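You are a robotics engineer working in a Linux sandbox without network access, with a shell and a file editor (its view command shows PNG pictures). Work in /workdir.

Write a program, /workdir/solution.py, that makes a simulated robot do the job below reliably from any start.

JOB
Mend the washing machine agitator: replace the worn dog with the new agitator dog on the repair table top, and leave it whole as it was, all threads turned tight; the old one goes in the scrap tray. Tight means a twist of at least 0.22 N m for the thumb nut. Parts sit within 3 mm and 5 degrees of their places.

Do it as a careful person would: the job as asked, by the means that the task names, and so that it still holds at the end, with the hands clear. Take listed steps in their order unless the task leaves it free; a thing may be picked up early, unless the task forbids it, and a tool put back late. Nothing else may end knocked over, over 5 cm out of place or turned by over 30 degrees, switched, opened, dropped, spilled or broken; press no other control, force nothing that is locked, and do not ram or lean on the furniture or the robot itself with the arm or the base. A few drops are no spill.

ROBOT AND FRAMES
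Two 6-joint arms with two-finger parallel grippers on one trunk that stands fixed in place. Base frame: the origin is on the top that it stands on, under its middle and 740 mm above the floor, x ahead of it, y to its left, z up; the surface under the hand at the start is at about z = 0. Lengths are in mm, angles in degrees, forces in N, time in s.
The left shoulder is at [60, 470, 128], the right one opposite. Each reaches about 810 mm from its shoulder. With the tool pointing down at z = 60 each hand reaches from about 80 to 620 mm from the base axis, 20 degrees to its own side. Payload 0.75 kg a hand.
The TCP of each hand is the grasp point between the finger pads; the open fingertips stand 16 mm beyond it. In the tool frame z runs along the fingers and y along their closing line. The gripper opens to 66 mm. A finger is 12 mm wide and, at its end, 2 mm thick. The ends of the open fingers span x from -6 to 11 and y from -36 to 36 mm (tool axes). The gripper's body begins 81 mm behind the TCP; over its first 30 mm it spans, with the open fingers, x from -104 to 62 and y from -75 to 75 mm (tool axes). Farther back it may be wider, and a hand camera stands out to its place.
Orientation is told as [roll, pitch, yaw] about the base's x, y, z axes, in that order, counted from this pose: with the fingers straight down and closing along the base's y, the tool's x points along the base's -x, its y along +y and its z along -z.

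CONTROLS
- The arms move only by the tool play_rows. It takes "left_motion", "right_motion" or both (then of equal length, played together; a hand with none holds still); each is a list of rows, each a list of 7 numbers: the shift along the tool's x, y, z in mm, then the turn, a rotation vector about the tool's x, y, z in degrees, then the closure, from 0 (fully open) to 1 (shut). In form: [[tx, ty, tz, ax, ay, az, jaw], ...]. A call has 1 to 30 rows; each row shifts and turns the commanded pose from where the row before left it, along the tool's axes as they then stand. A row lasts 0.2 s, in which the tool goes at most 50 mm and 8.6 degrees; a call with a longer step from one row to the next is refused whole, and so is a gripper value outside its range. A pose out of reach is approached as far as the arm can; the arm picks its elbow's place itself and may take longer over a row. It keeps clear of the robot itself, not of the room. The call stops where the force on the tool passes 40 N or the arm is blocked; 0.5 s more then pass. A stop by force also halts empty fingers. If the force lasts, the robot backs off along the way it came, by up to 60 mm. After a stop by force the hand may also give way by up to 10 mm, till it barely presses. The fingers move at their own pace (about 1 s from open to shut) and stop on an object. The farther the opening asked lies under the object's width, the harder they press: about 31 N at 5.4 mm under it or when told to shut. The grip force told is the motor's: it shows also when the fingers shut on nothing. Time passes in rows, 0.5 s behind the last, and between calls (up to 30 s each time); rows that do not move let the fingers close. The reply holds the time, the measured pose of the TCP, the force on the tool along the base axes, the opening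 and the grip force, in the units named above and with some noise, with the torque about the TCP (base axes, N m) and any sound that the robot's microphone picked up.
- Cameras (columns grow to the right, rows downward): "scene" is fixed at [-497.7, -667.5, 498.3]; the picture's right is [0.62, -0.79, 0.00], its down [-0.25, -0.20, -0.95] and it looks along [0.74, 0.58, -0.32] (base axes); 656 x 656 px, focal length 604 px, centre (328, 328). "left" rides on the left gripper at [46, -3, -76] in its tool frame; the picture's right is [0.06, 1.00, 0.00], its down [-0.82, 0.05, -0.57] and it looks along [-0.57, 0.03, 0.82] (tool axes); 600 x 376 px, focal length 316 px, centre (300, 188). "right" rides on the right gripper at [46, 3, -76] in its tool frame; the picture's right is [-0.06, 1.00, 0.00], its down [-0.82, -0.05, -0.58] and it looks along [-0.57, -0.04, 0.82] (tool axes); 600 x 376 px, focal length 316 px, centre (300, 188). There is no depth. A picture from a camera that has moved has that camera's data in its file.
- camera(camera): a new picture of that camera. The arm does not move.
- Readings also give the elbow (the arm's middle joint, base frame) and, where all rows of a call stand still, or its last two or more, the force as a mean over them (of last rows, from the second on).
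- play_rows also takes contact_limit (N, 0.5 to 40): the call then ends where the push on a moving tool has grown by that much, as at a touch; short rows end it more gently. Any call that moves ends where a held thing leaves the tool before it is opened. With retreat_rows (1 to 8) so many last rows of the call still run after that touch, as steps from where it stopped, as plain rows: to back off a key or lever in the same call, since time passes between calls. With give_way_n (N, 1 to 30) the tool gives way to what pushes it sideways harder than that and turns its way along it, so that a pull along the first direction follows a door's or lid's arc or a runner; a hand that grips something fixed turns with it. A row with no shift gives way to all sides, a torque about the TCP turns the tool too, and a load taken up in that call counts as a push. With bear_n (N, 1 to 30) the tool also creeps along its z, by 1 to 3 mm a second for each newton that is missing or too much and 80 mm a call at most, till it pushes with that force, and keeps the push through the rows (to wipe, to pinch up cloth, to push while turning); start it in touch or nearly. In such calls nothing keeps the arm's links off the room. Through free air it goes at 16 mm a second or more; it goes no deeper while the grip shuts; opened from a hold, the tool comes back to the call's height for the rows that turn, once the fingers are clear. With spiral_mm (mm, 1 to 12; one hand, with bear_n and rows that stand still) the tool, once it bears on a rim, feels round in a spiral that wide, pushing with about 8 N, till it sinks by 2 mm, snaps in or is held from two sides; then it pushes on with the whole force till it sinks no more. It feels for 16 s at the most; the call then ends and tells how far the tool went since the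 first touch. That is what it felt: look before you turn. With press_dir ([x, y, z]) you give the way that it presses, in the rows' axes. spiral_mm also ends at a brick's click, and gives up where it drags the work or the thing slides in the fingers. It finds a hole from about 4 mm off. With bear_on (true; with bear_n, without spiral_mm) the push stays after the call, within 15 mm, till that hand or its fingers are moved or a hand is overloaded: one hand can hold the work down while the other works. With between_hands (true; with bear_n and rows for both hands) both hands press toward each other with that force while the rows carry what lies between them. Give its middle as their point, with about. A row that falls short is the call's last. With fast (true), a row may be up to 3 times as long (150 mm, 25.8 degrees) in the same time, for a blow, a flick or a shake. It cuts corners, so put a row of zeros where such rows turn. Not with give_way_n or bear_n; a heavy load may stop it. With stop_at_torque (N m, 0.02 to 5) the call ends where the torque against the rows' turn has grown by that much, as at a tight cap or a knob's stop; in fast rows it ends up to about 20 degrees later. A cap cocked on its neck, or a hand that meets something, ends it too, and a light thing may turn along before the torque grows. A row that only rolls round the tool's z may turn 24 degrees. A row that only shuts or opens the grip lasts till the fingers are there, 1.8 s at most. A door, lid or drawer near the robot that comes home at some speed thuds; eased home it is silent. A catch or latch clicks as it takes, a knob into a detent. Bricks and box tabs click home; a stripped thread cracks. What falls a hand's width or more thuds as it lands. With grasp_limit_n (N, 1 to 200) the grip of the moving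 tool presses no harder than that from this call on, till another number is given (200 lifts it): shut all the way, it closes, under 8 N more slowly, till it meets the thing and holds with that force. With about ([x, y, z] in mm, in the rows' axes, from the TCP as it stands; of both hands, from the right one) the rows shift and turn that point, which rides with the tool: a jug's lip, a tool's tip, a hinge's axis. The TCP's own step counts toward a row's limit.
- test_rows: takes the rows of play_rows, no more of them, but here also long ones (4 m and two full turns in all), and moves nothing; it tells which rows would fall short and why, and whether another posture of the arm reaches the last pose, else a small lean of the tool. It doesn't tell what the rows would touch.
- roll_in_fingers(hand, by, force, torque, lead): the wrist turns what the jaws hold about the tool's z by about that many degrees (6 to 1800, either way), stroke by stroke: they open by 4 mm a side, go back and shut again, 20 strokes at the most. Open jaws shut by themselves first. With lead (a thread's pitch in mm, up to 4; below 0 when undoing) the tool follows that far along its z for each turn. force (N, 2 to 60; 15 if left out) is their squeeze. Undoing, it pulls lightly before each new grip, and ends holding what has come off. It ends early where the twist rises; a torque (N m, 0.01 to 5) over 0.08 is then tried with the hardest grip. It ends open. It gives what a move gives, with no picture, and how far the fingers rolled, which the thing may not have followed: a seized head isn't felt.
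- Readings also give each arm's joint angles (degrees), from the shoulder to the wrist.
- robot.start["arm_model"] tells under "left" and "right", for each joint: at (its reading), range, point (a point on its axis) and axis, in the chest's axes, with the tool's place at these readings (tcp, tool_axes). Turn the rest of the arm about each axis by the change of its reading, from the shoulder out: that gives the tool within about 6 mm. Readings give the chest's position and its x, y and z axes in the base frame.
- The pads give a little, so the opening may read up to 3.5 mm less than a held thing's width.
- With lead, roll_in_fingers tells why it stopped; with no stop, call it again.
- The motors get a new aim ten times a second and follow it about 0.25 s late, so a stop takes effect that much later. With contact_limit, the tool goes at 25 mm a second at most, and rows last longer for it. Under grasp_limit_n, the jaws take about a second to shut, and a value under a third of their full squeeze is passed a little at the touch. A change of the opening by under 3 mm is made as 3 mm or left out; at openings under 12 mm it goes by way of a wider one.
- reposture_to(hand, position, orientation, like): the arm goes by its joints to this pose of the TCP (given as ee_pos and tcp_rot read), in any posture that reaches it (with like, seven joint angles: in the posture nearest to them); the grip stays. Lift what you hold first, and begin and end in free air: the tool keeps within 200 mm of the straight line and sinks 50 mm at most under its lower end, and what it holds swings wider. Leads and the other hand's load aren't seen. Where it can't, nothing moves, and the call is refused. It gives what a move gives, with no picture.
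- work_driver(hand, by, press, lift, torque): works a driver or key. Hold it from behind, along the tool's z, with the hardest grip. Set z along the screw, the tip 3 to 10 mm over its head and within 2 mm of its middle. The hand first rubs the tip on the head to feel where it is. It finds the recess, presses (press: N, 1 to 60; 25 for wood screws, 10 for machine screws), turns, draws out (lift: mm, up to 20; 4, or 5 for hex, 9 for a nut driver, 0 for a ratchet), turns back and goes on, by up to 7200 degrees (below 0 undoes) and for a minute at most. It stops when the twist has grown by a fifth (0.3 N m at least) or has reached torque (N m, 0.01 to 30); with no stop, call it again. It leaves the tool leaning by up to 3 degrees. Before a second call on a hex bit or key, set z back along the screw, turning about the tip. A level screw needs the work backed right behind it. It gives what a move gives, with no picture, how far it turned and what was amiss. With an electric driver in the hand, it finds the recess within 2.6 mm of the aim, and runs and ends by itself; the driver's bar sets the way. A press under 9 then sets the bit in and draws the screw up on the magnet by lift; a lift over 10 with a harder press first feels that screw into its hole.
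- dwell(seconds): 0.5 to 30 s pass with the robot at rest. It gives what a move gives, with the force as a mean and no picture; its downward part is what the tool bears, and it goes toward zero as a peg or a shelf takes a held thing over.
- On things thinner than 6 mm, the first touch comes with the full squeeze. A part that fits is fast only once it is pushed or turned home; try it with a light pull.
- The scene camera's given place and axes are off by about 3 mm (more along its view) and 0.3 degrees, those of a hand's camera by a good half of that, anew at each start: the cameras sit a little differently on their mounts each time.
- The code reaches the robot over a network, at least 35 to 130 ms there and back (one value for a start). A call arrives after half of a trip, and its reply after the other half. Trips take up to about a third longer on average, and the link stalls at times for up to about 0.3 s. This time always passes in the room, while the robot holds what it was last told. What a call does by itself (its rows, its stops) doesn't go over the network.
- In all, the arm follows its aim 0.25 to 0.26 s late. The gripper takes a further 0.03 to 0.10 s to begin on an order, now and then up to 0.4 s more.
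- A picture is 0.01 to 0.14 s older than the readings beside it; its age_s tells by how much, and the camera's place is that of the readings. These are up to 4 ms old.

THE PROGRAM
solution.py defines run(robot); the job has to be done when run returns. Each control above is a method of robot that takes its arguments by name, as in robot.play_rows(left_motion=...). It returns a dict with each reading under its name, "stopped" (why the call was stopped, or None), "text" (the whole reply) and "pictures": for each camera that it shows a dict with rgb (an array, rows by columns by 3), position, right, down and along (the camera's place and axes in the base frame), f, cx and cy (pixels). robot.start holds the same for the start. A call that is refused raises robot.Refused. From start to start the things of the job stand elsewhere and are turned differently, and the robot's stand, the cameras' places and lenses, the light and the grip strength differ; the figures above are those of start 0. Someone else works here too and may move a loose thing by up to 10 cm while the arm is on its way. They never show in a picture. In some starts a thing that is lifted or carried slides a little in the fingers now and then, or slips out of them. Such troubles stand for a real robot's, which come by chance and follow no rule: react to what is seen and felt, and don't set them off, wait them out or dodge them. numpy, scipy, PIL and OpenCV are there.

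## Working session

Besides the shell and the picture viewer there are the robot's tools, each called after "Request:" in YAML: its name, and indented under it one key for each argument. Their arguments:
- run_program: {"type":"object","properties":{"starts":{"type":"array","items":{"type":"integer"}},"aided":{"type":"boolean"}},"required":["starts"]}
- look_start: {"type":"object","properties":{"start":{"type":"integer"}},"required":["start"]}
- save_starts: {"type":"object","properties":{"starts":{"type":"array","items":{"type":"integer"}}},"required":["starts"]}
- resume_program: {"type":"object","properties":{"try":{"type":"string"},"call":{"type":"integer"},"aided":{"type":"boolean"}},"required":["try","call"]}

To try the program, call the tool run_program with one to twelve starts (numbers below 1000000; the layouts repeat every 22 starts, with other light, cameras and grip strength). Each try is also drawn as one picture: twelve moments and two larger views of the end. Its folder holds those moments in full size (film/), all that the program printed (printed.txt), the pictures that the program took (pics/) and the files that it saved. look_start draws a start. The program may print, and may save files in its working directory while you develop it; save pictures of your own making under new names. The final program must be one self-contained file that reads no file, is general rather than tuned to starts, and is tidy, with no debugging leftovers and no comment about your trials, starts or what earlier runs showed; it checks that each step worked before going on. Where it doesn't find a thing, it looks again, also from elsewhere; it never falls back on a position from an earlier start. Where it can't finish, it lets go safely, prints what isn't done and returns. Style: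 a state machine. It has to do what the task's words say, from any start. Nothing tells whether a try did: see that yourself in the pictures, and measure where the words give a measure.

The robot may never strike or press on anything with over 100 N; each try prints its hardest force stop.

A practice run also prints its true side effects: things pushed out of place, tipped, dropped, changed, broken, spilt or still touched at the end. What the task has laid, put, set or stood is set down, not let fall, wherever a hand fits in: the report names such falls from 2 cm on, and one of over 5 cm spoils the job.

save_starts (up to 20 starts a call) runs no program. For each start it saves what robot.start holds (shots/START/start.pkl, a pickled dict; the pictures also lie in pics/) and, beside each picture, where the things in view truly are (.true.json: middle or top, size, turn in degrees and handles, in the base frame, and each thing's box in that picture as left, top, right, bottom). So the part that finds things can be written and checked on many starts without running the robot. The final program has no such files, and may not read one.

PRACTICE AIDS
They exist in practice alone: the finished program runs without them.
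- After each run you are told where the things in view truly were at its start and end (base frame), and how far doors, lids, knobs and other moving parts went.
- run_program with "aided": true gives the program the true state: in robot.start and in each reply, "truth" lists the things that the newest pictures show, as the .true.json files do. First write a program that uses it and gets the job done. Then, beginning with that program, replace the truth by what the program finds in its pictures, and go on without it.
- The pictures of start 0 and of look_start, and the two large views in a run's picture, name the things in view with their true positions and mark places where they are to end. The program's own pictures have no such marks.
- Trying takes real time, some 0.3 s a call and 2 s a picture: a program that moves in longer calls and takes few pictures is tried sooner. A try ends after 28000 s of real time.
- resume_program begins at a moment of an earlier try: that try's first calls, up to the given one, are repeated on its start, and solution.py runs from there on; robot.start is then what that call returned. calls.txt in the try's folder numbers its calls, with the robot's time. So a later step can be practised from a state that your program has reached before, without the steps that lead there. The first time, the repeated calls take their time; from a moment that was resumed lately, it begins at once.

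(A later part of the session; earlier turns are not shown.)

```bash
cd /workdir; cat src/d_vision.py src/e_arm.py src/f_calibration.py
```

```text
# ---------------------------------------------------------------- finding shapes in pictures

class Fit(collections.namedtuple('Fit', 'pose edges colour information', defaults=(None, 0., -1., None))):
    """With the share of the edges that were found, the colours' agreement, and the information on the pose."""

    @property
    def good(self):
        return self.edges > 0.4 and self.edges + max(self.colour, -0.2) > 0.6

    @property
    def merit(self):
        return self.edges + self.colour / 4


# How well a pixel suits each tone, from its warmth, redness and lightness beyond those of the table top.
TONES = {
    WOOD: lambda warm, red, light: ramp(warm, -0.26, -0.02) * ramp(warm, 0.45, 0.3) * ramp(red, 0.22, 0.14),
    PALE: lambda warm, red, light: ramp(warm, -0.02, -0.26) * ramp(warm, -0.65, -0.45) * ramp(light, -1.1, -0.7),
    SLATE: lambda warm, red, light: ramp(warm, -0.25, -0.4) * ramp(warm, -1.2, -0.9) * ramp(light, 0.1, -0.15),
    BLUE: lambda warm, red, light: ramp(warm, -0.45, -0.7),
    RED: lambda warm, red, light: ramp(red - 0.6 * warm, 0.1, 0.22) * ramp(red, 0.08, 0.2),
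    YELLOW: lambda warm, red, light: ramp(warm - 2.5 * red, 0.25, 0.5) * ramp(warm, 0.1, 0.3),
    BROWN: lambda warm, red, light: ramp(red, -0.1, 0.16) * ramp(red, 0.6, 0.45) * ramp(light, -0.1, -0.35),
    STEEL: lambda warm, red, light: ramp(warm, -0.02, -0.26) * ramp(warm, -0.7, -0.5) + ramp(red, 0.15, 0.3)}


class View:
    """A picture from a hand's camera. Its pose follows the arm's calibration."""

    def __init__(self, arm, picture):
        self.arm, self.rgb, self.gap = arm, picture['rgb'], arm.gap
        self.focal, self.centre = picture['f'], np.array([picture['cx'], picture['cy']]) - 0.5
        self.joints = posture(inv(arm.shoulder) @ camera_pose(picture) @ inv(arm.mount))
        self.place()
        self.inside = np.pad(np.ones(np.subtract(self.rgb.shape[:2], 8), np.float32), 4)
        covered = np.zeros(self.rgb.shape[:2], np.uint8)
        for side in (1, -1):
            corners = self.pixels((FINGER + [0, arm.gap / 2, 0]) * [1, side, 1], self.tool)
            cv2.fillConvexPoly(covered, cv2.convexHull(corners.astype(np.int32)), 1)
        self.clear = self.inside * (1 - cv2.dilate(covered, np.ones((7, 7))))

    def place(self):
        self.tool = self.arm.tool(self.joints)
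        self.pose = self.tool @ self.arm.eye

    def pixels(self, points, pose=np.eye(4)):
        seen = carry(inv(self.pose) @ pose, points)
        return seen[..., :2] / np.maximum(seen[..., 2:], 1) * self.focal + self.centre

    @staticmethod
    def sample(image, pixels, method=cv2.INTER_LINEAR):
        pixels = np.clip(pixels, -9, 2000).astype(np.float32)
        return cv2.remap(image, pixels[..., 0], pixels[..., 1], method)

    def eye(self, pose):
        return (inv(pose) @ self.pose)[:3, 3]

    def grain(self, shape, pose):
        """The length of a pixel at the shape."""
        return norm(self.eye(pose) - shape.skin[:, :3].mean(0)) / self.focal

    @functools.lru_cache(2)
    def hues(self):
        red, green, blue = np.moveaxis(np.log(cv2.GaussianBlur(self.rgb.astype(np.float32), (0, 0), 1) + 6), -1, 0)
        return np.stack([red - blue, red - green, green], -1)

    @functools.lru_cache(8)
    def tone(self, tone):
        """From -1 to 1, how well each pixel suits the tone; 0 where it is covered, or dark and dull."""
        warm, red, light = np.moveaxis(self.hues() - self.arm.wood, -1, 0)
        known = self.clear * np.maximum(ramp(light, -1.45, -1.05), ramp(abs(warm + 0.3), 0.35, 0.55))
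        return (2 * np.minimum(TONES[tone](warm, red, light), 1) - 1) * known

    @functools.lru_cache(4)
    def slopes(self, blur):
        """The products of the picture's slopes across and down."""
        if blur:
            return cv2.GaussianBlur(self.slopes(0), (0, 0), blur)
        level = cv2.GaussianBlur(np.sqrt(self.rgb.astype(np.float32) + 4) * 16, (0, 0), 0.7)
        level = 0.55 * level + 0.45 * level.mean(2, keepdims=True)
        across, down = (cv2.Scharr(level, -1, *order) / 32 for order in ((1, 0), (0, 1)))
        return np.stack([(across * across).mean(2), (across * down).mean(2), (down * down).mean(2)], -1)

    def contrast(self, pixels, normals, blur=0):
        """How steeply the picture changes along the normals, from 0 to 1."""
        method = cv2.INTER_LINEAR if blur else cv2.INTER_CUBIC
        xx, xy, yy = np.moveaxis(self.sample(self.slopes(blur), pixels, method), -1, 0)
        x, y = normals[..., 0], normals[..., 1]
        slope = np.sqrt(np.maximum(xx * x * x + 2 * xy * x * y + yy * y * y, 0))
        return slope / (slope + 4 * (1 + blur) ** 0.5)

    def open_to(self, points, pose, blockers):
        """Which of the points no other shape hides."""
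        seen = np.ones(len(points), bool)
        for shape, place in blockers:
            seen &= ~shape.hides(carry(inv(place) @ pose, points), self.eye(place), -0.5)
        return seen

    def edges(self, shape, pose, blockers=(), covered_too=False):
        """The points of the edges in view, and the edges' normals in the picture."""
        eye = self.eye(pose)
        edges = shape.outline(eye)
        pixels = self.pixels(edges[:, :3], pose)
        along = self.pixels(edges[:, :3] + edges[:, 3:], pose) - pixels
        seen = self.open_to(edges[:, :3], pose, blockers) & ~shape.hides(edges[:, :3], eye)
        between_fingers = abs(carry(inv(self.tool) @ pose, edges[:, :3])[:, 1]) < self.gap / 2 + 1.5
        seen &= covered_too | (self.sample(self.clear + self.inside, pixels[None])[0] > 1.9 - between_fingers)
        normals = along[:, ::-1] * [1, -1] / (norm(along, axis=1, keepdims=True) + 1e-9)
        return edges[seen, :3], normals[seen]

    def colour(self, shape, poses, like=None, blockers=()):
        """For each pose, from -1 to 1, how well the skin's colours agree; what cannot be seen counts 0.
        Only that skin counts which faces the camera at the pose like."""
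        skin, total = shape.skin, np.zeros(len(poses))
        if like is not None:
            skin = skin[~shape.hides(skin[:, :3], self.eye(like)) & self.open_to(skin[:, :3], like, blockers)]
        tones, counts = np.unique(skin[:, 3], return_counts=True)
        for tone, share in zip(tones, counts ** 0.5 / sum(counts ** 0.5)):
            points = spread(skin[skin[:, 3] == tone, :3], 1 + int(120 * share))
            for first in range(0, len(poses), 4000):
                part = slice(first, first + 4000)
                total[part] += share * self.sample(self.tone(tone), self.pixels(points, poses[part])).mean(1)
        return total

    def scores(self, shape, poses, like, blur, blockers=()):
        """For each pose, how well edges and colours agree with the picture."""
        points, normals = (spread(rows, 240) for rows in self.edges(shape, like, blockers, covered_too=True))
        score = 0.15 * self.colour(shape, poses, like, blockers)
        for first in range(0, len(poses) if len(points) else 0, 4000):
            part = slice(first, first + 4000)
            pixels = self.pixels(points, poses[part])
            clear = self.sample(self.clear, pixels)
            score[part] += ((self.contrast(pixels, normals, blur) - 0.2) * clear).sum(1) / np.sqrt(
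                len(points) * np.maximum(clear.sum(1), 1))
        return score

    def search(self, shape, pose, steps, blur, blockers=(), yaws=(0,)):
        """The best of the poses that the turns and the steps lead to; the least turn if in doubt."""
        starts = nudge(pose, np.outer(yaws, np.eye(6)[5]))
        scores = np.array([self.scores(shape, nudge(start, steps), start, blur, blockers) - abs(yaw) / 3000
                           for start, yaw in zip(starts, yaws)])
        start, step = np.unravel_index(scores.argmax(), scores.shape)
        return nudge(starts[start], steps[step])

    def measure(self, pixels, normals, window):
        """How far along each normal the nearest clear edge lies, and its merit (0 where there is none)."""
        walk = span(window + 1, 0.5)
        profile = self.contrast(pixels[:, None] + normals[:, None] * walk[:, None], normals[:, None])
        before, here, after, walk = profile[:, :-2], profile[:, 1:-1], profile[:, 2:], walk[1:-1]
        merit = here * ((here >= before) & (here > after) & (here > 0.22)) * np.exp(-(walk / window) ** 2 / 2)
        peak = np.arange(len(pixels)), merit.argmax(1)
        bend = np.minimum(before - 2 * here + after, -1e-6)[peak]
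        return walk[peak[1]] + np.clip((before - after)[peak] / bend / 4, -0.5, 0.5), merit[peak]

    def refine(self, shape, pose, expected, slack, blockers=(), windows=(3, 2.5, 2, 1.5, 1.5), axes=np.eye(4)):
        """Draws the edges onto the picture's. slack is how far, along and about the axes, the pose may lie from the
        expected one."""
        prior = np.kron(np.eye(2), axes[:3, :3]) / slack
        prior = prior @ prior.T
        for window in windows:
            points, normals = self.edges(shape, pose, blockers)
            if len(points) < 25:
                return Fit()
            pixels = self.pixels(points, pose)
            miss, merit = self.measure(pixels, normals, window)
            rates = ((self.pixels(points, nudge(pose, np.eye(6) * 0.01)) - pixels) * normals).sum(2).T / 0.01
            step = np.zeros(6)
            for _ in range(4):
                trust = merit / (1 + ((miss - rates @ step) / (window / 3)) ** 2) * 400 / max(len(points), 100)
                information = rates.T @ (rates * trust[:, None])
                step = np.linalg.solve(information + prior, rates.T @ (trust * miss) - prior @ offset(pose, expected))
            pose = nudge(pose, step)
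        found = np.mean((merit > 0) & (abs(miss - rates @ step) < 0.9))
        return Fit(pose, found, self.colour(shape, pose[None], pose, blockers)[0], information)

    def find(self, shape, pose, reach, twirl, blockers):
        """Fits a shape that rests within reach of the pose, turned by twirl at most. Seen from the side, it may also
        be higher or lower than it should; fallen over, it may slope as well."""
        grain, height, eye = self.grain(shape, pose), pose[2, 3], (self.pose - pose)[:3, 3]
        step, sideways = max(reach / 6, 2 * grain), ramp(eye[2] / norm(eye), 0.6, 0.4)
        steps, slope = shifts(reach, step, 12 * sideways, step), 0.2 + lies(pose) * np.ptp(shape.skin[:, 2]) / 20
        pose = self.search(shape, pose, steps, step / grain / 2, blockers, span(twirl, 7.5))
        while step > 1.5 * grain:
            step, twirl = step / 2, min(twirl, 4)
            pose = self.search(shape, pose, shifts(3 * step, step, 2, 2), step / grain / 2, blockers, span(twirl, 2))
        expected = shift(z=height - pose[2, 3]) @ pose
        return self.refine(shape, pose, expected, (10, 10, 0.8 + slope + 5 * sideways, slope, slope, 0.1 + twirl),
                           blockers)

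    def shows(self, points, blockers):
        """Which of the points lie in the picture, with nothing in front of them."""
        return self.open_to(points, shift(), blockers) & (self.sample(self.clear, self.pixels(points)[None])[0] > 0.9)
# ---------------------------------------------------------------- one arm

SAG = np.array([0, -0.145, -0.12, -0.85, -0.1, 0])  # degrees for each N m that the motors give way
FLEX = np.array([0, 0, 0, -0.3, -0.28, -3.0])  # degrees for each N m that the links bend beyond the readings
FRICTION, FRICTION_BY_LOAD = np.array([0.3, 0.02, 0.4, 0.12, 0.07, 0.29]), np.array([0, 0.088, 0, 0, 0, 0])
LOWEST, HIGHEST = np.array([-60, -60, 22, -100, 15, -172]), np.array([75, 68, 165, 100, 123, 172])
FINGER = np.array([(6.5, 0, 17), (-5, 0, 17), (6.5, 2.5, 17), (-17, 0, -55), (25, 25, -56), (-17, 60, -55),
                   (22, 60, -58)])
FINGER_BALLS = np.array([(0, 0, 10, 6), (0, 3, -8, 12), (0, 7, -30, 20), (0, 12, -55, 27)])
HAND_BALLS = np.array([(0, -55, -85, 27), (0, 0, -85, 27), (0, 55, -85, 27), (52, 0, -84, 26), (-80, 0, -115, 32),
                       (-45, 0, -120, 28), (0, 0, -140, 40), (0, 0, -200, 50)])
WIDEST = 66.
HOUSING = 162.  # how far the palm keeps from the axis of the shoulder's housing
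LIGHT_PULL = 10.  # N, as read: more than the joints' friction, too little to lift the agitator


def camera_pose(picture):
    pose = shift(*picture['position'])
    axes = np.transpose([picture[axis] for axis in ('right', 'down', 'along')])
    pose[:3, :3] = Rotation.from_matrix(axes).as_matrix()
    return pose


class Arm:
    """Moves the true tool, as far as the calibration knows it, in spite of soft joints and friction."""

    def __init__(self, robot, side):
        self.robot, self.side, self.sign = robot, side, 1 if side == 'left' else -1
        self.shoulder = shift(60, 470 * self.sign, 128)
        self.errors = np.zeros(12)  # of the six joints' zeros, and of the camera's seat
        self.load = self.hold = None  # the thing in the fingers, and its pose in the tool's frame
        self.closure = 0.
        self.wood = None  # the hues of the table top in this hand's camera
        self.heard = []  # the sounds that this arm's moves have made
        self.shunned = []  # the postures in which it was blocked
        self.note(robot.start)
        self.resume()
        self.mount = inv(self.shoulder @ links(self.joints)[2]) @ camera_pose(robot.start['pictures'][side])

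    def note(self, reply):
        roll, pitch, yaw = reply[self.side + '_tcp_rot']
        reading = upright(*reply[self.side + '_ee_pos'], yaw) @ turn(1, pitch) @ turn(0, roll) @ DOWN
        self.joints = posture(inv(self.shoulder) @ reading)
        self.gap, self.lift = reply[self.side + '_finger_gap'], reply[self.side + '_force'][2]
        self.torque = reply[self.side + '_torque'][2]
        self.heard += re.findall(r'heard: (\w+)', reply['text'])

    def resume(self):
        """Takes the command up again from where the arm stands."""
        self.command = links(self.joints + SAG * weight(self.joints))[2]
        self.trim, self.bias = np.zeros(6), np.zeros(6)

    def tool(self, joints):
        return self.shoulder @ links(joints + self.errors[:6] + FLEX * weight(joints))[2]

    @property
    def pose(self):
        return self.tool(self.joints)

    @property
    def eye(self):
        return twist(self.errors[6:]) @ self.mount

    def solve(self, pose):
        joints = posture(inv(self.shoulder) @ pose) - self.errors[:6]
        return joints - FLEX * weight(joints)

    def leeway(self, joints):
        """How far the joints are from their nearest limit, or the palm from the shoulder's housing; below 0 where the
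        arm cannot go. A leaning hand needs more room."""
        inward, tool = joints * [-self.sign, 1, 1, 1, 1, 1], links(joints)[2]
        palm = np.maximum((tool @ [0, 0, -80, 1])[..., :3] + [0, 0, 30], [-np.inf, -np.inf, 0])
        beside = (norm(palm, axis=-1) - HOUSING - 35 * norm(tool[..., :2, 2], axis=-1)) / 3
        return np.nan_to_num(np.minimum(np.minimum(inward - LOWEST, HIGHEST - inward).min(-1), beside), nan=-99)

    def send(self, commands, **options):
        """Plays the commanded poses; tells whether a stop that was asked for ended them."""
        poses, stop = [self.command], None
        for command in commands:
            step = untwist(inv(poses[-1]) @ command)
            count = int(max(norm(step[:3]) / 48, norm(step[3:]) / (8.2 if norm(step[3:5]) > 1e-5 else 23))) + 1
            poses += list(poses[-1] @ twist(np.linspace(0, 1, count + 1)[1:, None] * step))
        for first in range(0, len(poses) - 1, 30):
            leg = np.array(poses[first:first + 31])
            rows = [[*step.round(4).tolist(), self.closure] for step in untwist(inv(leg[:-1]) @ leg[1:])]
            reply = self.robot.play_rows(**{self.side + '_motion': rows}, **options)
            self.command = leg[-1]
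            self.note(reply)
            stop = reply['stopped'] or ('out of reach' if 'out of reach' in reply['text'] else None)
            if stop:
                self.resume()
                break
        if self.load and self.gap < self.load.width - 6:
            raise Lost(self.load, 'has left the fingers')
        if stop and not options:
            self.shunned.append(self.joints)
            raise Blocked(f'the {self.side} arm was stopped: {stop}')
        return bool(stop)

    def follow(self, path, touching=False):
        """Runs through the postures, leading each joint by its friction. In free air it learns from the miss."""
        last, way, ways = self.joints, np.zeros(6), []
        for joints in path:
            moved = abs(joints - last) > 0.03
            way, last = np.where(moved, np.sign(joints - last), way), np.where(moved, joints, last)
            ways.append(way)
        torques, sweep = weight(path), abs(path[-1] - self.joints)
        self.trim = self.bias + (self.trim - self.bias) * np.exp(-sweep / 1.5)
        rest = path + SAG * torques + self.trim
        commands = rest + np.array(ways) * (FRICTION + FRICTION_BY_LOAD * abs(torques))
        if touching:
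            self.send(links(commands)[2])
            return
        self.send(links(np.vstack([commands, commands[-1], commands[-1], rest[-1]]))[2])
        self.trim = self.trim - np.clip(self.joints - path[-1], -2, 2) * np.where(way != 0, 0.8, 0.5)
        self.bias = self.bias + (self.trim - self.bias) * 0.3 * (sweep > 1)

    def line(self, start, goal, step=25.):
        move, spin = goal[:3, 3] - start[:3, 3], untwist(inv(start) @ goal) * [0, 0, 0, 1, 1, 1]
        count = int(max(norm(move) / step, norm(spin) / 6)) + 1
        share = np.arange(1, count + 1)[:, None] / count
        return self.solve(shift(*(move * share).T) @ start @ twist(spin * share))

    def arc(self, start, goal):
        """The postures of a move by the joints."""
        ends = self.solve(np.array([start, goal]))
        if np.isnan(ends).any():
            return ends
        fine = np.linspace(*ends, 30)
        tools = self.tool(fine)
        steps = untwist(inv(tools[:-1]) @ tools[1:])
        count = int(29 * max(norm(steps[:, :3], axis=1).max() / 35, norm(steps[:, 3:], axis=1).max() / 7)) + 1
        return np.linspace(*ends, count + 1)[1:]

    def go(self, goal, step=25., touching=False):
        path = self.line(self.pose, goal, step)
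        if self.leeway(path).min() < min(-1., self.leeway(self.joints) - 0.5):
            raise Blocked(f'the {self.side} arm cannot reach far enough')
        self.follow(path, touching)

    def rise(self, height, step=25.):
        self.go(shift(z=height) @ self.pose, step)

    def settle(self, goal, within=0.8, tries=5):
        """Creeps onto the goal, with as few joints as will do."""
        scale = np.array([within, within, 1, 0.6, 0.6, 0.7])
        for _ in range(tries):
            miss = offset(self.pose, goal) / scale
            if max(norm(miss[:2]), *abs(miss)) < 1:
                return
            rates = np.array([offset(tool, goal) / scale - miss for tool in self.tool(self.joints + np.eye(6) / 10)]).T
            for used in ([3, 4], [3, 4, 5], [1, 3, 4], [2, 3, 4], [0, 3, 4, 5], [1, 2, 3, 4], range(6)):
                change = np.zeros(6)
                change[used] = -np.linalg.lstsq(rates[:, used], miss, rcond=None)[0]
                if abs(miss + rates @ change).max() < 0.8:
                    break
            self.follow((self.joints + change / 10)[None])

    def lower(self, goal, step):
        """Goes straight down to the goal, step by step till something bears; tells how far above it that was."""
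        drop = self.pose[2, 3] - goal[2, 3]
        for height in np.linspace(drop, 0, int(abs(drop) / step) + 2)[1:]:
            self.follow(self.solve(shift(z=height) @ goal)[None], touching=True)
            before, drop = drop, self.pose[2, 3] - goal[2, 3]
            lagging = drop - height > 2.8 and before - drop < 0.3 * step
            if self.lift > (6 if lagging else 16):
                break
        return drop

    def pull(self, force):
        """Pulls up step by step, with that force at most; tells whether the hand came along with nothing heavy
        hanging on it, and else goes back."""
        start = self.pose
        for height in range(3, 22, 3):
            self.follow(self.solve(shift(z=height) @ start)[None], touching=True)
            if self.lift < -force:
                break
            if self.lift > -LIGHT_PULL and self.pose[2, 3] > start[2, 3] + 5:
                return True
        self.go(start, 2, touching=True)
        return False

    def relax(self):
        self.follow(self.joints[None], touching=True)

    def spin(self, angle, advance=0., step=20., **options):
        """Turns the tool about its own axis, clockwise from above, and moves it on like a screw."""
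        share = np.linspace(0, 1, int(abs(angle) / step) + 2)[1:]
        return self.send(self.command @ shift(z=advance * share) @ turn(2, angle * share), **options)

    def grip(self, gap):
        self.closure = float(np.clip(1 - gap / WIDEST, 0, 1))
        if gap:
            self.load = None
        self.send(self.command[None])

    def balls(self, joints, gap, load=None):
        """The middles and radii of balls that cover the forearm, the hand and its load."""
        elbow, _, tool = (self.shoulder @ link for link in links(joints + self.errors[:6]))
        fingers = [(FINGER_BALLS + [0, gap / 2, 0, 0]) * [1, side, 1, 1] for side in (1, -1)]
        hand = np.vstack([*fingers, HAND_BALLS])
        if load:
            hand = np.vstack([hand, np.c_[carry(self.hold, load.hull), np.zeros(len(load.hull))]])
        middles = np.concatenate([carry(tool, hand[:, :3]), carry(elbow, lattice([0], [0], [0, 80, 160, 240]))], -2)
        return middles, np.r_[hand[:, 3], np.full(4, 42)]

    def look(self):
        return View(self, self.robot.camera(camera=self.side)['pictures'][self.side])
# ---------------------------------------------------------------- calibration

Sighting = collections.namedtuple('Sighting', 'arm joints seen stand weight')
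LIKELY_ERRORS = np.array([1, 1, 1, 3, 1.5, 2.5, 1.5, 1.5, 3, 0.2, 0.2, 0.2])


class Calibration:
    """Learns the errors of joints and cameras from pictures of the agitator, which stands upright on the table."""

    def __init__(self, arms):
        self.arms = arms
        self.stands, self.sightings = [], []

    def add(self, view, shape):
        """Takes in a picture of the shape at its latest stand; tells whether it showed the shape well."""
        view.place()
        stand, slack = self.stands[-1], (80, 80, 40, 5, 5, 1)
        if len(view.edges(shape, stand)[0]) < 250:
            return False
        far = stand
        for across, up, tilts, blur in ((span(80, 10), span(25, 25), span(6, 6), 5),
                                        (span(14, 7), span(24, 12), span(6, 3), 3),
                                        (span(6, 3), span(10, 5), span(3, 1.5), 1.5)):
            steps = lattice(across, across, up, tilts, tilts, [0])
            steps[:, :3] += np.cross([0, 0, 150], np.radians(steps[:, 3:]))
            far = view.search(shape, far, steps, blur)
        near = view.search(shape, stand, shifts(6, 1.5, 6, 2), 1)
        fit = max((view.refine(shape, guess, stand, slack, windows=(5, 4, 3, 3, 2, 1.5, 1.5))
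                   for guess in (far, near)), key=lambda fit: fit.edges)
        if fit.edges < 0.58 or not fit.good:
            return False
        blur = 0.3 + 0.4 * view.grain(shape, stand)
        doubt = inv(fit.information[:5, :5] + np.eye(5) / 900) * 4 + np.diag([blur, blur, blur, 0.15, 0.15]) ** 2
        self.sightings.append(Sighting(view.arm, view.joints, inv(view.pose) @ fit.pose, len(self.stands) - 1,
                                       np.linalg.cholesky(inv(doubt)).T))
        self.solve()
        return True

    def misses(self, unknowns):
        stands, misses = unknowns[24:].reshape(-1, 2), []
        for arm, errors in zip(self.arms, unknowns[:24].reshape(2, 12)):
            arm.errors = errors
            misses.append(errors / LIKELY_ERRORS)
            own = [sighting[1:] for sighting in self.sightings if sighting.arm is arm]
            if own:
                joints, seen, stand, weights = map(np.array, zip(*own))
                poses = arm.tool(joints) @ arm.eye @ seen
                miss = np.c_[poses[:, :2, 3] - stands[stand], poses[:, 2, 3], np.degrees(poses[:, 1::-1, 2]) * [-1, 1]]
                misses.append((weights @ miss[..., None]).ravel())
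        return np.concatenate(misses)

    def solve(self):
        unknowns = np.concatenate([arm.errors for arm in self.arms] + [stand[:2, 3] for stand in self.stands])
        for loss in ('soft_l1', 'cauchy'):
            unknowns = least_squares(self.misses, unknowns, loss=loss, f_scale=2.5, max_nfev=25).x
        self.misses(unknowns)
        self.stands = [upright(*place) for place in unknowns[24:].reshape(-1, 2)]
```

```bash
cd /workdir; cat src/g_room.py
```

```text
# ---------------------------------------------------------------- the things on the table

CLEAR_OF_STUD = 222.  # the height of a part's bottom when it is lifted off the agitator
HOVER = 35.  # how far above its aim a hand pauses to look
LEANS = np.unique(np.outer([-1, 1], [0, 15, 30, 40, 47, 53, 60, 75, 90, 110, 130]))
TABLE = lattice(np.arange(-60, 760, 20), span(700, 20), [0])


class Thing:
    """Its shape is what a camera sees, its bulk what an arm keeps away from. It has a pose while it is known to
    stand on the table. It is sought at each of the yaws, or as it was turned, then fitted by each of its sides,
    give or take twirl. Its flanks are its poses when it has fallen over, first on its side."""

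    sides, flanks = (0,), ()

    def __init__(self, name, shape, bulk, radius, yaws=None, twirl=0.):
        self.name, self.shape, self.bulk, self.radius, self.yaws, self.twirl = name, shape, bulk, radius, yaws, twirl
        self.pose = None


class Part(Thing):
    """The fingers open to opening, take it at the height grip and then read width. On the agitator its bottom lies
    at the height seat, give or take the play, and it meets nothing above the height gate."""

    play, likeness = shifts(0, 1, 9, 0.25), 0.4

    def __init__(self, name, shape, radius, height, grip, width, opening, seat, gate):
        super().__init__(name, shape, Shape(rings=[(0, radius, 0, height)]), radius)
        self.grip, self.width, self.opening, self.seat, self.gate = grip, width, opening, shift(z=seat), gate
        self.hull = np.vstack([[0, 0, 0], circle(radius, 0, 30)[::2, :3], circle(radius, 0.7 * height, 30)[::2, :3]])
        self.grasps, self.skews = np.arange(0, 360, 30), np.zeros(12)
        self.seated_holds, self.berth = self.holds(self.grasps), None
        self.flanks = ([shift(z=radius) @ turn(1, 90) @ shift(z=-height / 2)] * (height > radius)
                       + [shift(z=height) @ turn(1, 180)] * (radius < 20))

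    def holds(self, yaws, leans=(0,)):
        """Its poses in the frame of a tool that grips it at these yaws and leans."""
        yaw, lean = lattice(yaws, leans).T
        height = self.grip - 9 + 3 * np.sin(np.radians(2 * abs(lean))).clip(0)
        return inv(shift(z=height) @ turn(2, yaw) @ turn(1, lean) @ DOWN @ shift(z=-9))

    def loose_holds(self, pose):
        """All holds by which it may be taken up from the pose, and what speaks against each. Fallen over, it is taken
        high enough to spare the table; a big part leaves the fingers no room beyond 75 degrees."""
        leans = LEANS[(abs(LEANS) <= 75) | (self.radius < 20)]
        holds = self.holds(self.grasps + self.skews, leans)
        lack = (13 - (pose @ inv(holds) @ shift(z=9))[:, 2, 3]).clip(0) * lies(pose)
        return holds @ inv(pose) @ shift(z=-lack) @ pose, np.repeat(abs(self.skews) / 4, len(leans))


class Dog(Part):
    """In its pocket it is held upright with the camera outside, or leaning out with the camera inside. Off the table
    it may be taken somewhat askew, if need be."""

    play = shifts(1.5, 0.5)

    def __init__(self, name, shape, sides, likeness):
        super().__init__(name, shape, radius=12, height=22, grip=27, width=17.3, opening=32, seat=112, gate=121)
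        self.sides, self.likeness, self.seat, self.twirl = sides, likeness, POCKETS[0], 45
        self.grasps, self.skews = lattice(np.arange(0, 360, 90), [0, -17, 17]).T
        self.flanks[:1] = shift(z=9) @ turn(1, 90) @ turn(2, sides) @ shift(z=-11)
        self.seated_holds = np.vstack([self.holds([180]), self.holds([0], [30])])


class Agitator:
    """The base, turned as its carrier is, with the parts that are on it."""

    name, radius, yaws, sides, flanks = 'agitator', 110, None, (0,), ()

    def __init__(self, *parts):
        self.parts, self.pose = list(parts), None

    def has(self, name):
        return any(part.name == name for part in self.parts)

    def without(self, *left_out):
        """What shows of it, but for the dog that is changed; the sleeve hides the carrier, and the cup the nut."""
        hidden = ['new dog', 'worn dog'] + ['nut'] * self.has('cup')
        shown = [part.shape.at(part.seat) for part in self.parts if part not in left_out and part.name not in hidden]
        return sum(shown, BASE + (STUD if self.has('sleeve') else CARRIER))

    @property
    def shape(self):
        return self.without()

    @property
    def bulk(self):
        base = Shape(rings=[(0, 110, 0, 22), (0, 88, 0, 42), (0, 62, 0, 60), (0, 42, 0, 134), (0, 25, 0, 210)])
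        return sum((part.bulk.at(part.seat) for part in self.parts), base)

    @property
    def twirl(self):
        return 0 if self.has('sleeve') else 45


Move = collections.namedtuple('Move', 'effort arm hold goal')


class Room:
    """What is known of the things on the table, and where that lets the arms go."""

    def __init__(self):
        self.cup = Part('cup', CUP, radius=42, height=73, grip=71, width=28, opening=54, seat=161, gate=185)
        self.nut = Part('nut', NUT, radius=17, height=18, grip=20, width=32.5, opening=48, seat=176, gate=213)
        self.retainer = Part('retainer', RETAINER, radius=45, height=20, grip=24, width=38.4, opening=51, seat=156,
                             gate=213)
        self.sleeve = Part('sleeve', SLEEVE, radius=62, height=96, grip=99, width=46.2, opening=66, seat=60, gate=140)
        self.worn_dog = Dog('worn dog', WORN_DOG, sides=(0, 90), likeness=0.4)
        self.new_dog = Dog('new dog', NEW_DOG, sides=(0, 90, 180, 270), likeness=0.65)
        self.agitator = Agitator(self.worn_dog, self.sleeve, self.retainer, self.nut, self.cup)
        self.tray = Thing('scrap tray', TRAY, block((-65, 65), (-50, 50), 0, 22), 65, range(0, 180, 30), 23)
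        self.leaflet = Thing('leaflet', LEAFLET, LEAFLET, 210, range(-120, -59, 10), 8)
        self.clutter = TABLE[:1]  # the points of the table that were not seen to be bare
        self.table, self.wall = TABLE, 560.  # the points of the table, and how far ahead the wall behind it stands
        self.lane = None  # the poses through which the agitator is slid

    @staticmethod
    def bare(views):
        return np.max([view.sample(view.tone(WOOD), view.pixels(TABLE)[None])[0] for view in views], 0) > 0.1

    def note_table(self, views):
        """The table ends where hardly any wood is seen."""
        inside, bare = np.ones(len(TABLE), bool), self.bare(views)
        for along in TABLE.T[:2]:
            lines, counts = np.unique(along[bare], return_counts=True)
            lines = lines[counts > counts.max() / 4]
            inside &= (along >= lines.min()) & (along <= lines.max())
        self.table, self.wall = TABLE[inside], TABLE[inside, 0].max() - 10

    def note_clutter(self, views):
        self.clutter = TABLE[~self.bare(views) & (apart(shift(*TABLE.T), self.agitator.pose) > 150)]

    def standing(self, *ignored):
        things = (self.agitator, self.tray, self.leaflet, self.cup, self.nut, self.retainer, self.sleeve,
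                  self.worn_dog, self.new_dog)
        return [thing for thing in things if thing.pose is not None and thing not in ignored]

    def place_of(self, part):
        return self.agitator.pose @ part.seat if part in self.agitator.parts else part.pose

    def blockers(self, view, *ignored):
        """The shapes that may hide something from the view, with their poses."""
        load = [(view.arm.load.shape, view.tool @ view.arm.hold)] if view.arm.load else []
        return FIXTURES + load + [(thing.shape, thing.pose) for thing in self.standing(*ignored)]

    def distance(self, points, *ignored):
        bulks = FIXTURES + [(thing.bulk, thing.pose) for thing in self.standing(*ignored)]
        return np.min([self.wall - points[..., 0], *(bulk.distance(carry(inv(at), points)) for bulk, at in bulks)], 0)

    def clearance(self, arm, joints, gap, *ignored, load=None, low=1.):
        """How near each posture comes to anything. The height of the fingers' ends counts low times over."""
        middles, radii = arm.balls(joints, gap, load)
        table = (middles[..., 2] - radii) * np.where(radii < 15, low, 1) + 5 * (radii > 0)
        return np.minimum(self.distance(middles, *ignored) - radii, table).min(-1)

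    def effort(self, arm, tools, gap, *ignored):
        """How awkward each pose of the tool is; infinite where the arm cannot take it."""
        joints = arm.solve(tools)
        leeway = arm.leeway(joints)
        room = np.zeros(leeway.shape)
        room[leeway > 0] = self.clearance(arm, joints[leeway > 0], gap, *ignored, low=8)
        effort = (3 * ramp(leeway, 14, 0) ** 2 + 10 * ramp(room, 45, 5) ** 2 + abs(joints[..., 5]) / 600
                  + (180 - tilt_of(tools)) / 20 + 3 * ramp(tilt_of(tools), 150, 125) ** 2)
        for blocked in arm.shunned:
            effort += 6 * ramp(norm(joints - blocked, axis=-1), 50, 10)
        return np.where(room > 5, effort, np.inf)

    @staticmethod
    def hover(pose, hold):
        """Where the tool waits above a pose of a part: on the agitator, clear of the stud."""
        height = pose[..., 2, 3] * ~lies(pose)
        return shift(z=np.maximum(HOVER, (CLEAR_OF_STUD - height) * (height > 45))) @ pose @ inv(hold)

    def handling(self, arm, part, poses, holds, *ignored):
        """For each pose of the part and each hold, the effort of taking it up or setting it down there."""
        poses = poses[:, None]
        return np.maximum(*(self.effort(arm, tools, part.opening, part, *ignored)
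                            for tools in (poses @ inv(holds), self.hover(poses, holds))))

    def headroom(self, arm):
        """How far the hand has to rise to get clear of things."""
        heights = np.arange(0, 210, 10)
        joints = arm.solve(shift(z=heights) @ arm.pose)
        room = self.clearance(arm, joints, arm.gap, load=arm.load).clip(None, 20)
        return heights[np.where(arm.leeway(joints) > 0, room, -np.inf).argmax()]

    def spots(self, part, step=25):
        """Bare places on the table for the part, and how cramped each is."""
        places = lattice(np.arange(40, 520, step), span(610, step), [0])
        places = places[norm(abs(places) - [60, 470, 0], axis=1) > HOUSING + 33]
        room = np.minimum(self.distance(places, part), cKDTree(self.clutter).query(places)[0]) - part.radius
        poses = shift(*places[room > 16].T)[:, None] @ turn(2, np.arange(0, 360, 60))
        return poses.reshape(-1, 4, 4), np.repeat(4 * ramp(room[room > 16], 70, 16) ** 2, 6)

    def parking(self, part, near, count=None):
        """So many of the best spots for the part to wait on, and their costs."""
        spots, cramped = self.spots(part)
        costs = cramped / 4 + apart(spots, near) / 20 + 40 * self.in_lane(part, spots)
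        best = np.argsort(costs)[:count]
        return spots[best], costs[best]

    def in_lane(self, part, poses):
        """Whether the agitator would meet the part there; only the cup is off while it is slid."""
        gaps = apart(poses[..., None, :, :], self.lane).min(-1) - self.agitator.radius - part.radius
        return (gaps < 25) & (part is self.cup)

    def plan(self, arms, part, goals, costs=0., within=None):
        """The next move that brings the part to one of the goals within the tray or the agitator, or on the table;
        where no hand can do it in one, a move to a spot on the way. A hand that holds the part goes on with it."""
        on_stud, moves, ways = part in self.agitator.parts and part is not self.cup, [], []
        for arm in arms:
            if arm.load is part:
                holds, take = arm.hold[None], np.zeros(1)
            elif any(other.load is part for other in arms):
                continue
            else:
                holds, take = (part.seated_holds, 0) if on_stud else part.loose_holds(self.place_of(part))
                take = take + self.handling(arm, part, self.place_of(part)[None], holds, self.support(part))[0]
            holds, take = holds[take < np.inf], take[take < np.inf]
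            if len(holds):
                ways.append((arm, holds, take))
                effort = take + self.finish(arm, part, goals, holds, within) + np.reshape(costs, (-1, 1))
                moves.append(cheapest(effort, arm, holds, goals))
        if within and all(move.effort > 9 for move in moves):
            spots, onward = self.spots(part, 45)
            every = part.holds(np.unique(part.grasps), span(30, 30))
            onward = onward + apart(spots, goals[0]) / 200
            onward = onward + np.min([(self.handling(arm, part, spots, every)
                                       + self.finish(arm, part, goals, every, within).min(0)).min(1)
                                      for arm in arms], 0)
            spots, onward = spots[onward < np.inf], onward[onward < np.inf]
            for arm, holds, take in ways:
                effort = take + self.handling(arm, part, spots, holds) + onward[:, None] + 5
                moves.append(cheapest(effort, arm, holds, spots))
        return best_of(moves, f'no hand can bring the {part.name} to its place')

    def righting(self, arms, part):
        """The goals for a part that has fallen over, and their costs: upright, or else handily on its side."""
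        spots, costs = self.spots(part, 45)
        costs += apart(spots, part.pose) / 100
        lying, holds = shift(z=4) @ spots @ part.flanks[0], part.holds([0, 180], (-47, 47))
        onward = costs + 12 + np.min([self.handling(arm, part, lying, holds).min(1) for arm in arms], 0)
        best, rolls = np.argsort(onward)[:200], turn(2, np.unique(part.grasps))
        lying = (lying[best, None] @ rolls).reshape(-1, 4, 4)
        return np.vstack([spots, lying]), np.r_[costs, np.repeat(onward[best], len(rolls))]

    def support(self, part):
        """What the part stands in."""
        if part in self.agitator.parts:
            return self.agitator
        return self.tray if apart(part.pose, self.tray.pose) < 50 else None

    def finish(self, arm, part, goals, holds, within):
        """The effort of each goal with each hold; on the agitator only holds like the part's seated ones will do."""
        effort = self.handling(arm, part, goals, holds, within)
        if within is self.agitator:
            axes = np.einsum('hij,sij->hs', holds[:, :3, :3], part.seated_holds[:, :3, :3])
            effort[:, axes.max(1) < 1 + 2 * np.cos(np.radians(14))] = np.inf
        return effort

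    def seating(self, arm, part):
        """The easiest way for the arm to hold the part on its seat."""
        goals = (self.agitator.pose @ part.seat)[None]
        effort = self.handling(arm, part, goals, part.seated_holds, self.agitator)
        return best_of([cheapest(effort, arm, part.seated_holds, goals)], f'no hand can reach the {part.name}')

    def track(self, goal):
        """The poses of the agitator on its straight way to the goal."""
        start = self.agitator.pose
        return nudge(start, np.linspace(0, 1, 7)[:, None] * offset(goal, start) * [1, 1, 0, 0, 0, 0])

    def hauling(self, arms, part, goal):
        """The best way to slide the agitator by the part straight to the goal."""
        poses, holds = self.track(goal) @ part.seat, part.holds(np.arange(0, 360, 15), span(40, 10))
        return best_of([cheapest(self.handling(arm, part, poses, holds, self.agitator).max(0, keepdims=True), arm,
                                 holds, [goal]) for arm in arms], 'no hand can slide the agitator')

    def workplace(self, arms):
        """The arm that is to work on the agitator, and where that should stand for it. The parts get their berths."""
        home, options = self.agitator.pose, []
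        for arm in arms:
            poses = nudge(home, shifts(280, 10))
            poses = poses[self.distance(poses[:, :3, 3], self.agitator) > self.agitator.radius + 16]
            effort = self.handling(arm, self.sleeve, poses @ self.sleeve.seat, self.sleeve.holds(span(120, 120)),
                                   self.agitator).min(1) + apart(poses, home) / 70 + (apart(poses, home) > 0)
            poses, effort = poses[effort < np.inf], effort[effort < np.inf]
            # All round the stud the hand must have room, and but for the wrist's roll reach the pockets.
            pockets = turn(2, np.arange(0, 360, 30)) @ POCKETS[0] @ inv(self.worn_dog.seated_holds[0])
            joints = arm.solve(poses[:, None] @ pockets)
            leeway = arm.leeway(joints * [1, 1, 1, 1, 1, 0]).min(1)
            room = self.clearance(arm, joints, self.nut.opening, self.agitator).min(1)
            effort += 4 * ramp(leeway, 8, 0) ** 2 + 6 * ramp(room, 45, 10) ** 2
            options += [(effort[i], arm, poses[i]) for i in np.flatnonzero((leeway > 1) & (room > 10))]
        tried, plans = [], []
        for effort, arm, pose in sorted(options, key=lambda option: option[0]):
            if len(plans) < 4 and len(tried) < 20 and all(apart(pose, other) > 35 for other in tried):
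                tried.append(pose)
                room = self.distance(self.track(pose)[:, :3, 3], self.agitator) - self.agitator.radius
                if room.min() < min(12, room[0] - 1):
                    continue
                with contextlib.suppress(Blocked):
                    effort += sum(self.hauling(arms, part, pose).effort for part in (self.nut, self.cup)) / 2
                    carrying, berths = self.rehearse(arms, arm, pose)
                    plans.append((effort + 6 * ramp(room[1:].min(), 60, 10) ** 2 + carrying / 3, arm, pose, berths))
        if not plans:
            raise Failure('there is no place where a hand can work on the agitator')
        _, arm, pose, berths = min(plans, key=lambda plan: plan[0])
        self.lane = self.track(pose)
        for part in self.agitator.parts:
            part.berth = berths.get(part.name)
        return arm, pose

    def rehearse(self, arms, worker, pose):
        """The effort of all the carrying if the agitator stood at the pose, and the parts' berths. The biggest part
        chooses first; the middle of the table stays free for passing things from hand to hand. The cup comes off
        before the agitator is slid, so it must wait out of the way."""
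        room, effort, berths = copy.deepcopy(self), 0., {}
        room.lane = self.track(pose)
        for part in (room.sleeve, room.retainer, room.nut, room.cup):
            room.agitator.pose = room.lane[0 if part is room.cup else -1]
            spots, costs = room.spots(part)
            costs += (3 * ramp(abs(spots[:, 1, 3]), 240, 80) + 4 * ramp(apart(spots, room.new_dog.pose), 170, 70)
                      + apart(spots, pose) / 300)
            if part is room.cup:
                costs += np.minimum(room.handling(worker, part, spots, part.seated_holds[::3]).min(1), 10)
                costs[room.in_lane(part, spots)] = np.inf
            move = room.plan(arms if part is room.cup else [worker], part, spots[costs < np.inf], costs[costs < np.inf])
            room.agitator.parts.remove(part)
            part.pose, berths[part.name], effort = move.goal, move.goal, effort + move.effort
        room.agitator.pose = pose
        effort += room.plan(arms, room.worn_dog, *room.scrap(), room.tray).effort
        return effort + room.plan(arms, room.new_dog, pose @ POCKETS, 0, room.agitator).effort, berths

    def seek(self, thing, shape, views):
        """All places for the thing, and how well the colours there agree with the shape's in the views."""
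        step = np.clip(thing.radius / 4, 8, 20)
        places = lattice(np.arange(-60, self.wall, step), span(700, step), [0])
        places = places[cKDTree(self.table).query(places)[0] < 50]
        places = places[self.distance(places, thing) > min(thing.radius / 2, 30)]
        yaws = thing.yaws or [0 if thing.pose is None else yaw_of(thing.pose)]
        middles, scores = places + [0, 0, shape.skin[:, 2].mean()], np.zeros((len(places), len(yaws)))
        poses = shift(*places.T)[:, None] @ turn(2, yaws)
        for view in views:
            eye = view.pose[:3, 3]
            behind = eye + (middles - eye) * eye[2] / (eye[2] - middles[:, 2:])
            seen = view.open_to(behind, shift(), self.blockers(view, thing))
            seen &= norm(view.pixels(middles) - view.centre, axis=1) < 450
            scores[seen] += view.colour(shape, poses[seen].reshape(-1, 4, 4)).clip(0).reshape(-1, len(yaws))
        return poses.reshape(-1, 4, 4), scores.ravel()

    def scrap(self):
        """The goals for the worn dog in the tray, and their costs; it may lie there as it has fallen."""
        places = lattice([-20, 0, 20], [0], [4], np.arange(0, 360, 30))
        goals, costs = self.tray.pose @ upright(*places.T), abs(places[:, 0]) / 20
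        flanks = self.worn_dog.flanks
        return np.vstack([goals, *(goals @ flank for flank in flanks)]), np.r_[costs, np.tile(costs + 4, len(flanks))]

    def vantage(self, arm, thing, point, distances, tried, lowest=110., aim=17.):
        """The effort and pose of the tool for a good look at the point, unlike those from the postures tried."""
        yaw, lean, distance = lattice(np.arange(0, 360, 20), span(45, 15), distances).T
        sight = arm.eye[:3, 3] + distance[:, None] * turn(1, -aim)[:3, 2]
        tools = shift(*point) @ turn(2, yaw) @ turn(1, lean) @ DOWN @ shift(*-sight.T)
        joints, eyes = arm.solve(tools), (tools @ arm.eye)[:, None, :3, 3]
        effort = self.effort(arm, tools, WIDEST) + distance / 100 + 5 * ramp(abs(joints[:, 3]), 35, 60)
        effort += 10 * (self.distance(point + (eyes - point) * np.linspace(0.1, 1, 16)[:, None], thing).min(1) < 5)
        for other in tried:
            effort += 8 * ramp(norm((joints - other) * [1, 1, 1, 1.5, 1.5, 0.5], axis=1), 80, 0)
        effort = np.where((tools[:, 2, 3] > lowest) & (effort < np.inf), effort, np.inf)
        return effort.min(), tools[effort.argmin()]

    def route(self, arm, goal):
        """The legs of a way to the goal: straight there if that is clear, else up or in, across, and down."""
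        def detours(pose):
            out = pose[:2, 3] - arm.shoulder[:2, 3]
            straight = shift(*pose[:3, 3]) @ turn(2, yaw_of(pose)) @ DOWN
            for height, radius in lattice([0, 160, 270, 315, 350, 400], [900, 420, 320, 220]):
                step = [*out * (min(radius / norm(out), 1) - 1), max(height - pose[2, 3], 0)]
                if any(step):
                    yield shift(*step) @ (pose if radius > 500 else straight)

        def safety(legs):
            path = np.vstack([arm.joints, *legs])
            if arm.leeway(path).min() < min(0, *arm.leeway(path[[0, -1]]) - 0.5):
                return -np.inf
            path = np.linspace(path[:-1], path[1:], 2).reshape(-1, 6)
            path = np.vstack([path, (path[:len(path) // 2] + path[len(path) // 2:]) / 2])
            places = arm.tool(path)[:, :3, 3]
            ends = np.minimum(*(norm(places - pose[:3, 3], axis=1) for pose in (start, goal)))
            room = self.clearance(arm, path, arm.gap, load=arm.load)
            return min((room + np.maximum(28 - 0.15 * ends, 0)).min(), 30)

        start = arm.pose
        if safety([arm.arc(start, goal)]) >= 30:
            return [arm.arc(start, goal)]
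        ups = [(start, [])] + [(via, [arm.line(start, via)]) for via in detours(start)]
        downs = [(goal, [])] + [(via, [arm.line(via, goal)]) for via in detours(goal)]
        ups, downs = ([(via, legs) for via, legs in ends if not legs or arm.leeway(legs[0]).min() > -1]
                      for ends in (ups, downs))
        ways = sorted((up + [arm.arc(top, far)] + down for top, up in ups for far, down in downs),
                      key=lambda legs: sum(map(len, legs)) + 2 * len(legs))
        best = (12, None)
        for legs in ways:
            best = max(best, (safety(legs), legs), key=lambda way: way[0])
            if best[0] >= 30:
                break
        if not best[1]:
            raise Blocked(f'there is no clear way for the {arm.side} arm')
        return best[1]


def cheapest(efforts, arm, holds, goals):
    """The move of least effort, from a table of goals by holds."""
    if not efforts.size:
        return Move(np.inf, arm, None, None)
    goal, hold = np.unravel_index(efforts.argmin(), efforts.shape)
    return Move(efforts[goal, hold], arm, holds[hold], goals[goal])


def best_of(moves, trouble):
    if all(move.effort == np.inf for move in moves):
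        raise Blocked(trouble)
    return min(moves, key=lambda move: move.effort)
```

```bash
cd /workdir; cat src/h_scout.py
```

```text
# ---------------------------------------------------------------- moving about and looking

class Scout:
    """Finds the things and keeps track of them. Only one arm at a time is away from its rest."""

    def __init__(self, robot):
        self.arms = [Arm(robot, side) for side in ('left', 'right')]
        self.room = Room()
        self.agitator = self.room.agitator
        self.calibration = Calibration(self.arms)

    def fly(self, arm, goal):
        for leg in self.room.route(arm, goal):
            arm.follow(leg)

    def rest(self, arm):
        goal = upright(260, 470 * arm.sign, 360) @ DOWN
        if norm(offset(arm.pose, goal)[:3]) > 50:
            self.fly(arm, goal)

    def travel(self, arm, goal):
        for other in self.arms:
            if other is not arm:
                self.rest(other)
        self.fly(arm, goal)

    def sweep(self, arm):
        """Looks all round from high up, and learns the table's colour."""
        views = []
        for yaw in arm.sign * np.arange(105, -196, -60):
            self.travel(arm, upright(245, 250 * arm.sign, 350, yaw) @ shift(-80) @ DOWN)
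            views.append(arm.look())
        near = TABLE[(abs(TABLE[:, 0] - 220) < 230) & (abs(TABLE[:, 1]) < 550)]
        hues = np.vstack([view.sample(view.hues(), view.pixels(near)[None])[0][view.shows(near, ())] for view in views])
        hues = hues[hues[:, 2] > np.median(hues[:, 2]) - 0.7]
        arm.wood = np.median(hues[hues[:, 0] > np.percentile(hues[:, 0], 40)], 0).astype(np.float32)
        return views

    def guess(self, thing, shape, views):
        poses, scores = self.room.seek(thing, shape, views)
        thing.pose = poses[scores.argmax()]

    def learn(self, views):
        """Calibrates on the views that show most of the agitator first; those that fail get a second turn."""
        shape, stand = self.agitator.shape, self.calibration.stands[-1]
        views = sorted(views, key=lambda view: -len(view.edges(shape, stand)[0]))
        for _ in range(min(len(views), 2)):
            views = [view for view in views if not self.calibration.add(view, shape)]
        self.agitator.pose = self.calibration.stands[-1]
        return len(views)

    def circle_agitator(self, arm, count, lowest):
        """Calibrates the arm on count views of the agitator from postures as unlike as may be."""
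        views = []
        while count:
            if len(views) == 10:
                raise Failure(f'the {arm.side} camera cannot make out the agitator')
            middle, tried = self.agitator.pose[:3, 3] + [0, 0, 130], [view.joints for view in views]
            self.travel(arm, self.room.vantage(arm, self.agitator, middle, (250, 320, 410, 530, 680), tried, lowest)[1])
            views.append(arm.look())
            count -= not self.learn(views[-1:])
        return views

    def look_at(self, thing, point, distance, views):
        """A view of the point, by the hand that is best placed, unlike the earlier views."""
        lowest = 320 if thing in (self.agitator, self.room.leaflet) else 140
        options = []
        for arm in self.arms:
            tried = [view.joints for view in views if view.arm is arm]
            options.append((*self.room.vantage(arm, thing, point, distance * np.array([1, 1.3, 1.7, 2.2]), tried,
                                               lowest), arm))
        effort, pose, arm = min(options, key=lambda option: option[0])
        if effort == np.inf:
            return None
        self.travel(arm, pose)
        return arm.look()

    def sight(self, view, thing, guess, reach, turned=True, flanks=()):
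        """Takes the thing's pose from the view; tells whether the view showed it within reach of the guess, or plainly
        lying there on one of the flanks. The knurled nut has fewer clean edges than the rest."""
        def plain(fit):
            return (fit.edges > (0.52 if thing is self.room.nut else 0.7)
                    and view.shows(carry(fit.pose, thing.shape.skin[:, :3]), blockers).mean() > 0.6)

        blockers, twirl = self.room.blockers(view, thing), max(thing.twirl, 15 * lies(guess))
        if turned:
            fits = [view.find(thing.shape, guess @ turn(2, side), reach, twirl, blockers) for side in thing.sides]
        else:
            fits = [view.find(thing.shape, guess, within, min(twirl, 4), blockers) for within in (reach, 4)]
        best = max(fits, key=lambda fit: fit.merit + 0.08 * (fit is fits[0]))
        if best.edges < 0.75:
            fits = [view.find(thing.shape, upright(*guess[:2, 3], 0, yaw) @ flank, reach, 23, blockers)
                    for flank in flanks for yaw in range(0, 360, 45)]
            best = max([best, *filter(plain, fits)], key=lambda fit: fit.merit + 0.02 * (fit is best))
        if best.good:
            thing.pose = settled(best.pose)
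        return best.good

    def inspect(self, arm, thing, turned=True):
        """Measures the thing afresh from where the arm stands; unless it may be turned, its yaw is nearly known."""
        view = arm.look()
        if not self.sight(view, thing, thing.pose, 14, turned):
            raise Lost(thing, 'is not where it was')
        return view

    def locate(self, thing, earlier=()):
        """Finds the thing by its colours, and makes sure by a close look. As long as it does not show, the hands
        look at what they have not seen of the table, nearest first to where it was."""
        origin = upright(250, 0) if thing.pose is None else thing.pose
        middle, views, refuted = thing.shape.skin[:, :3].mean(0), [], []
        if lies(origin):
            origin = upright(*carry(origin, middle[None])[0, :2])
        unseen = self.room.table[np.argsort(apart(shift(*self.room.table.T), origin))]
        unseen = unseen[self.room.distance(unseen, thing) > 15]

        def likeliest():
            poses, scores = self.room.seek(thing, thing.shape, [*earlier, *views])
            scores *= sum(apart(poses, pose) < 30 for pose in refuted) < 2
            return poses[scores.argmax()] if scores.max() > 0.2 else None

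        guess, flanks = (likeliest(), ()) if earlier else (origin, thing.flanks)
        while len(views) < 14 and len(unseen):
            if guess is None:
                view = self.look_at(thing, unseen[0], 350, views)
                unseen = unseen[norm(unseen - unseen[0], axis=1) > 60]
            else:
                view = self.look_at(thing, carry(guess, middle[None])[0], 150 + 1.5 * thing.radius, views)
                refuted.append(guess)
            if view:
                views.append(view)
                unseen = unseen[~view.shows(unseen, self.room.blockers(view, thing))]
                if guess is not None and self.sight(view, thing, guess, 12 + thing.radius / 2, True, flanks):
                    return views
            guess = likeliest()
        raise Failure(f'the {thing.name} cannot be found')

    def gauge(self, view, part):
        """How far the part lies above its place on the agitator, or None if it is not there."""
        place, blockers = self.agitator.pose @ part.seat, [(self.agitator.without(part), self.agitator.pose)]
        pose = view.search(part.shape, place, part.play, 0.5, blockers, span(part.twirl / 15, 3))
        fit = view.refine(part.shape, pose, pose, (1, 1, 0.3, 1, 1, 0.1 + part.twirl / 15), blockers)
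        return pose[2, 3] - place[2, 3] if fit.good and fit.edges > part.likeness else None

    def behold(self, arm):
        """Measures how the load lies in the fingers, where it may have slid down; tells whether that was seen."""
        view, part = arm.look(), arm.load
        before, steps = view.tool @ arm.hold, lattice(span(3, 1), span(1, 1), [0], [0], [0], [0])
        poses = (shift(z=np.arange(-18, 5))[:, None] @ view.tool @ twist(steps) @ arm.hold).reshape(-1, 4, 4)
        pose = poses[np.argmax(view.scores(part.shape, poses, before, 1) - norm(offset(poses, before), axis=1) / 300)]
        expected = shift(z=min(pose[2, 3] - before[2, 3] + 2, 0)) @ before
        fit = view.refine(part.shape, pose, expected, (3, 1, 2, 0.5, 1.5, 0.1 + part.twirl / 45), axes=view.tool)
        if fit.good:
            arm.hold = inv(view.tool) @ fit.pose
        return fit.good

    def mounted(self, part):
        """Looks from several sides whether the part is on the agitator, and notes what was seen."""
        agitator, place, views = self.agitator, self.agitator.pose @ part.seat, []
        others = [other for other in agitator.parts if other is not part]
        agitator.parts, part.pose = others + [part], None
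        for _ in range(3):
            view = self.look_at(agitator, place[:3, 3], 220, views)
            if view and self.sight(view, agitator, agitator.pose, 20) and self.gauge(view, part) is not None:
                return True
            views += [view] if view else []
        agitator.parts, part.pose = others, upright(*place[:2, 3], yaw=yaw_of(place))
        return False
```

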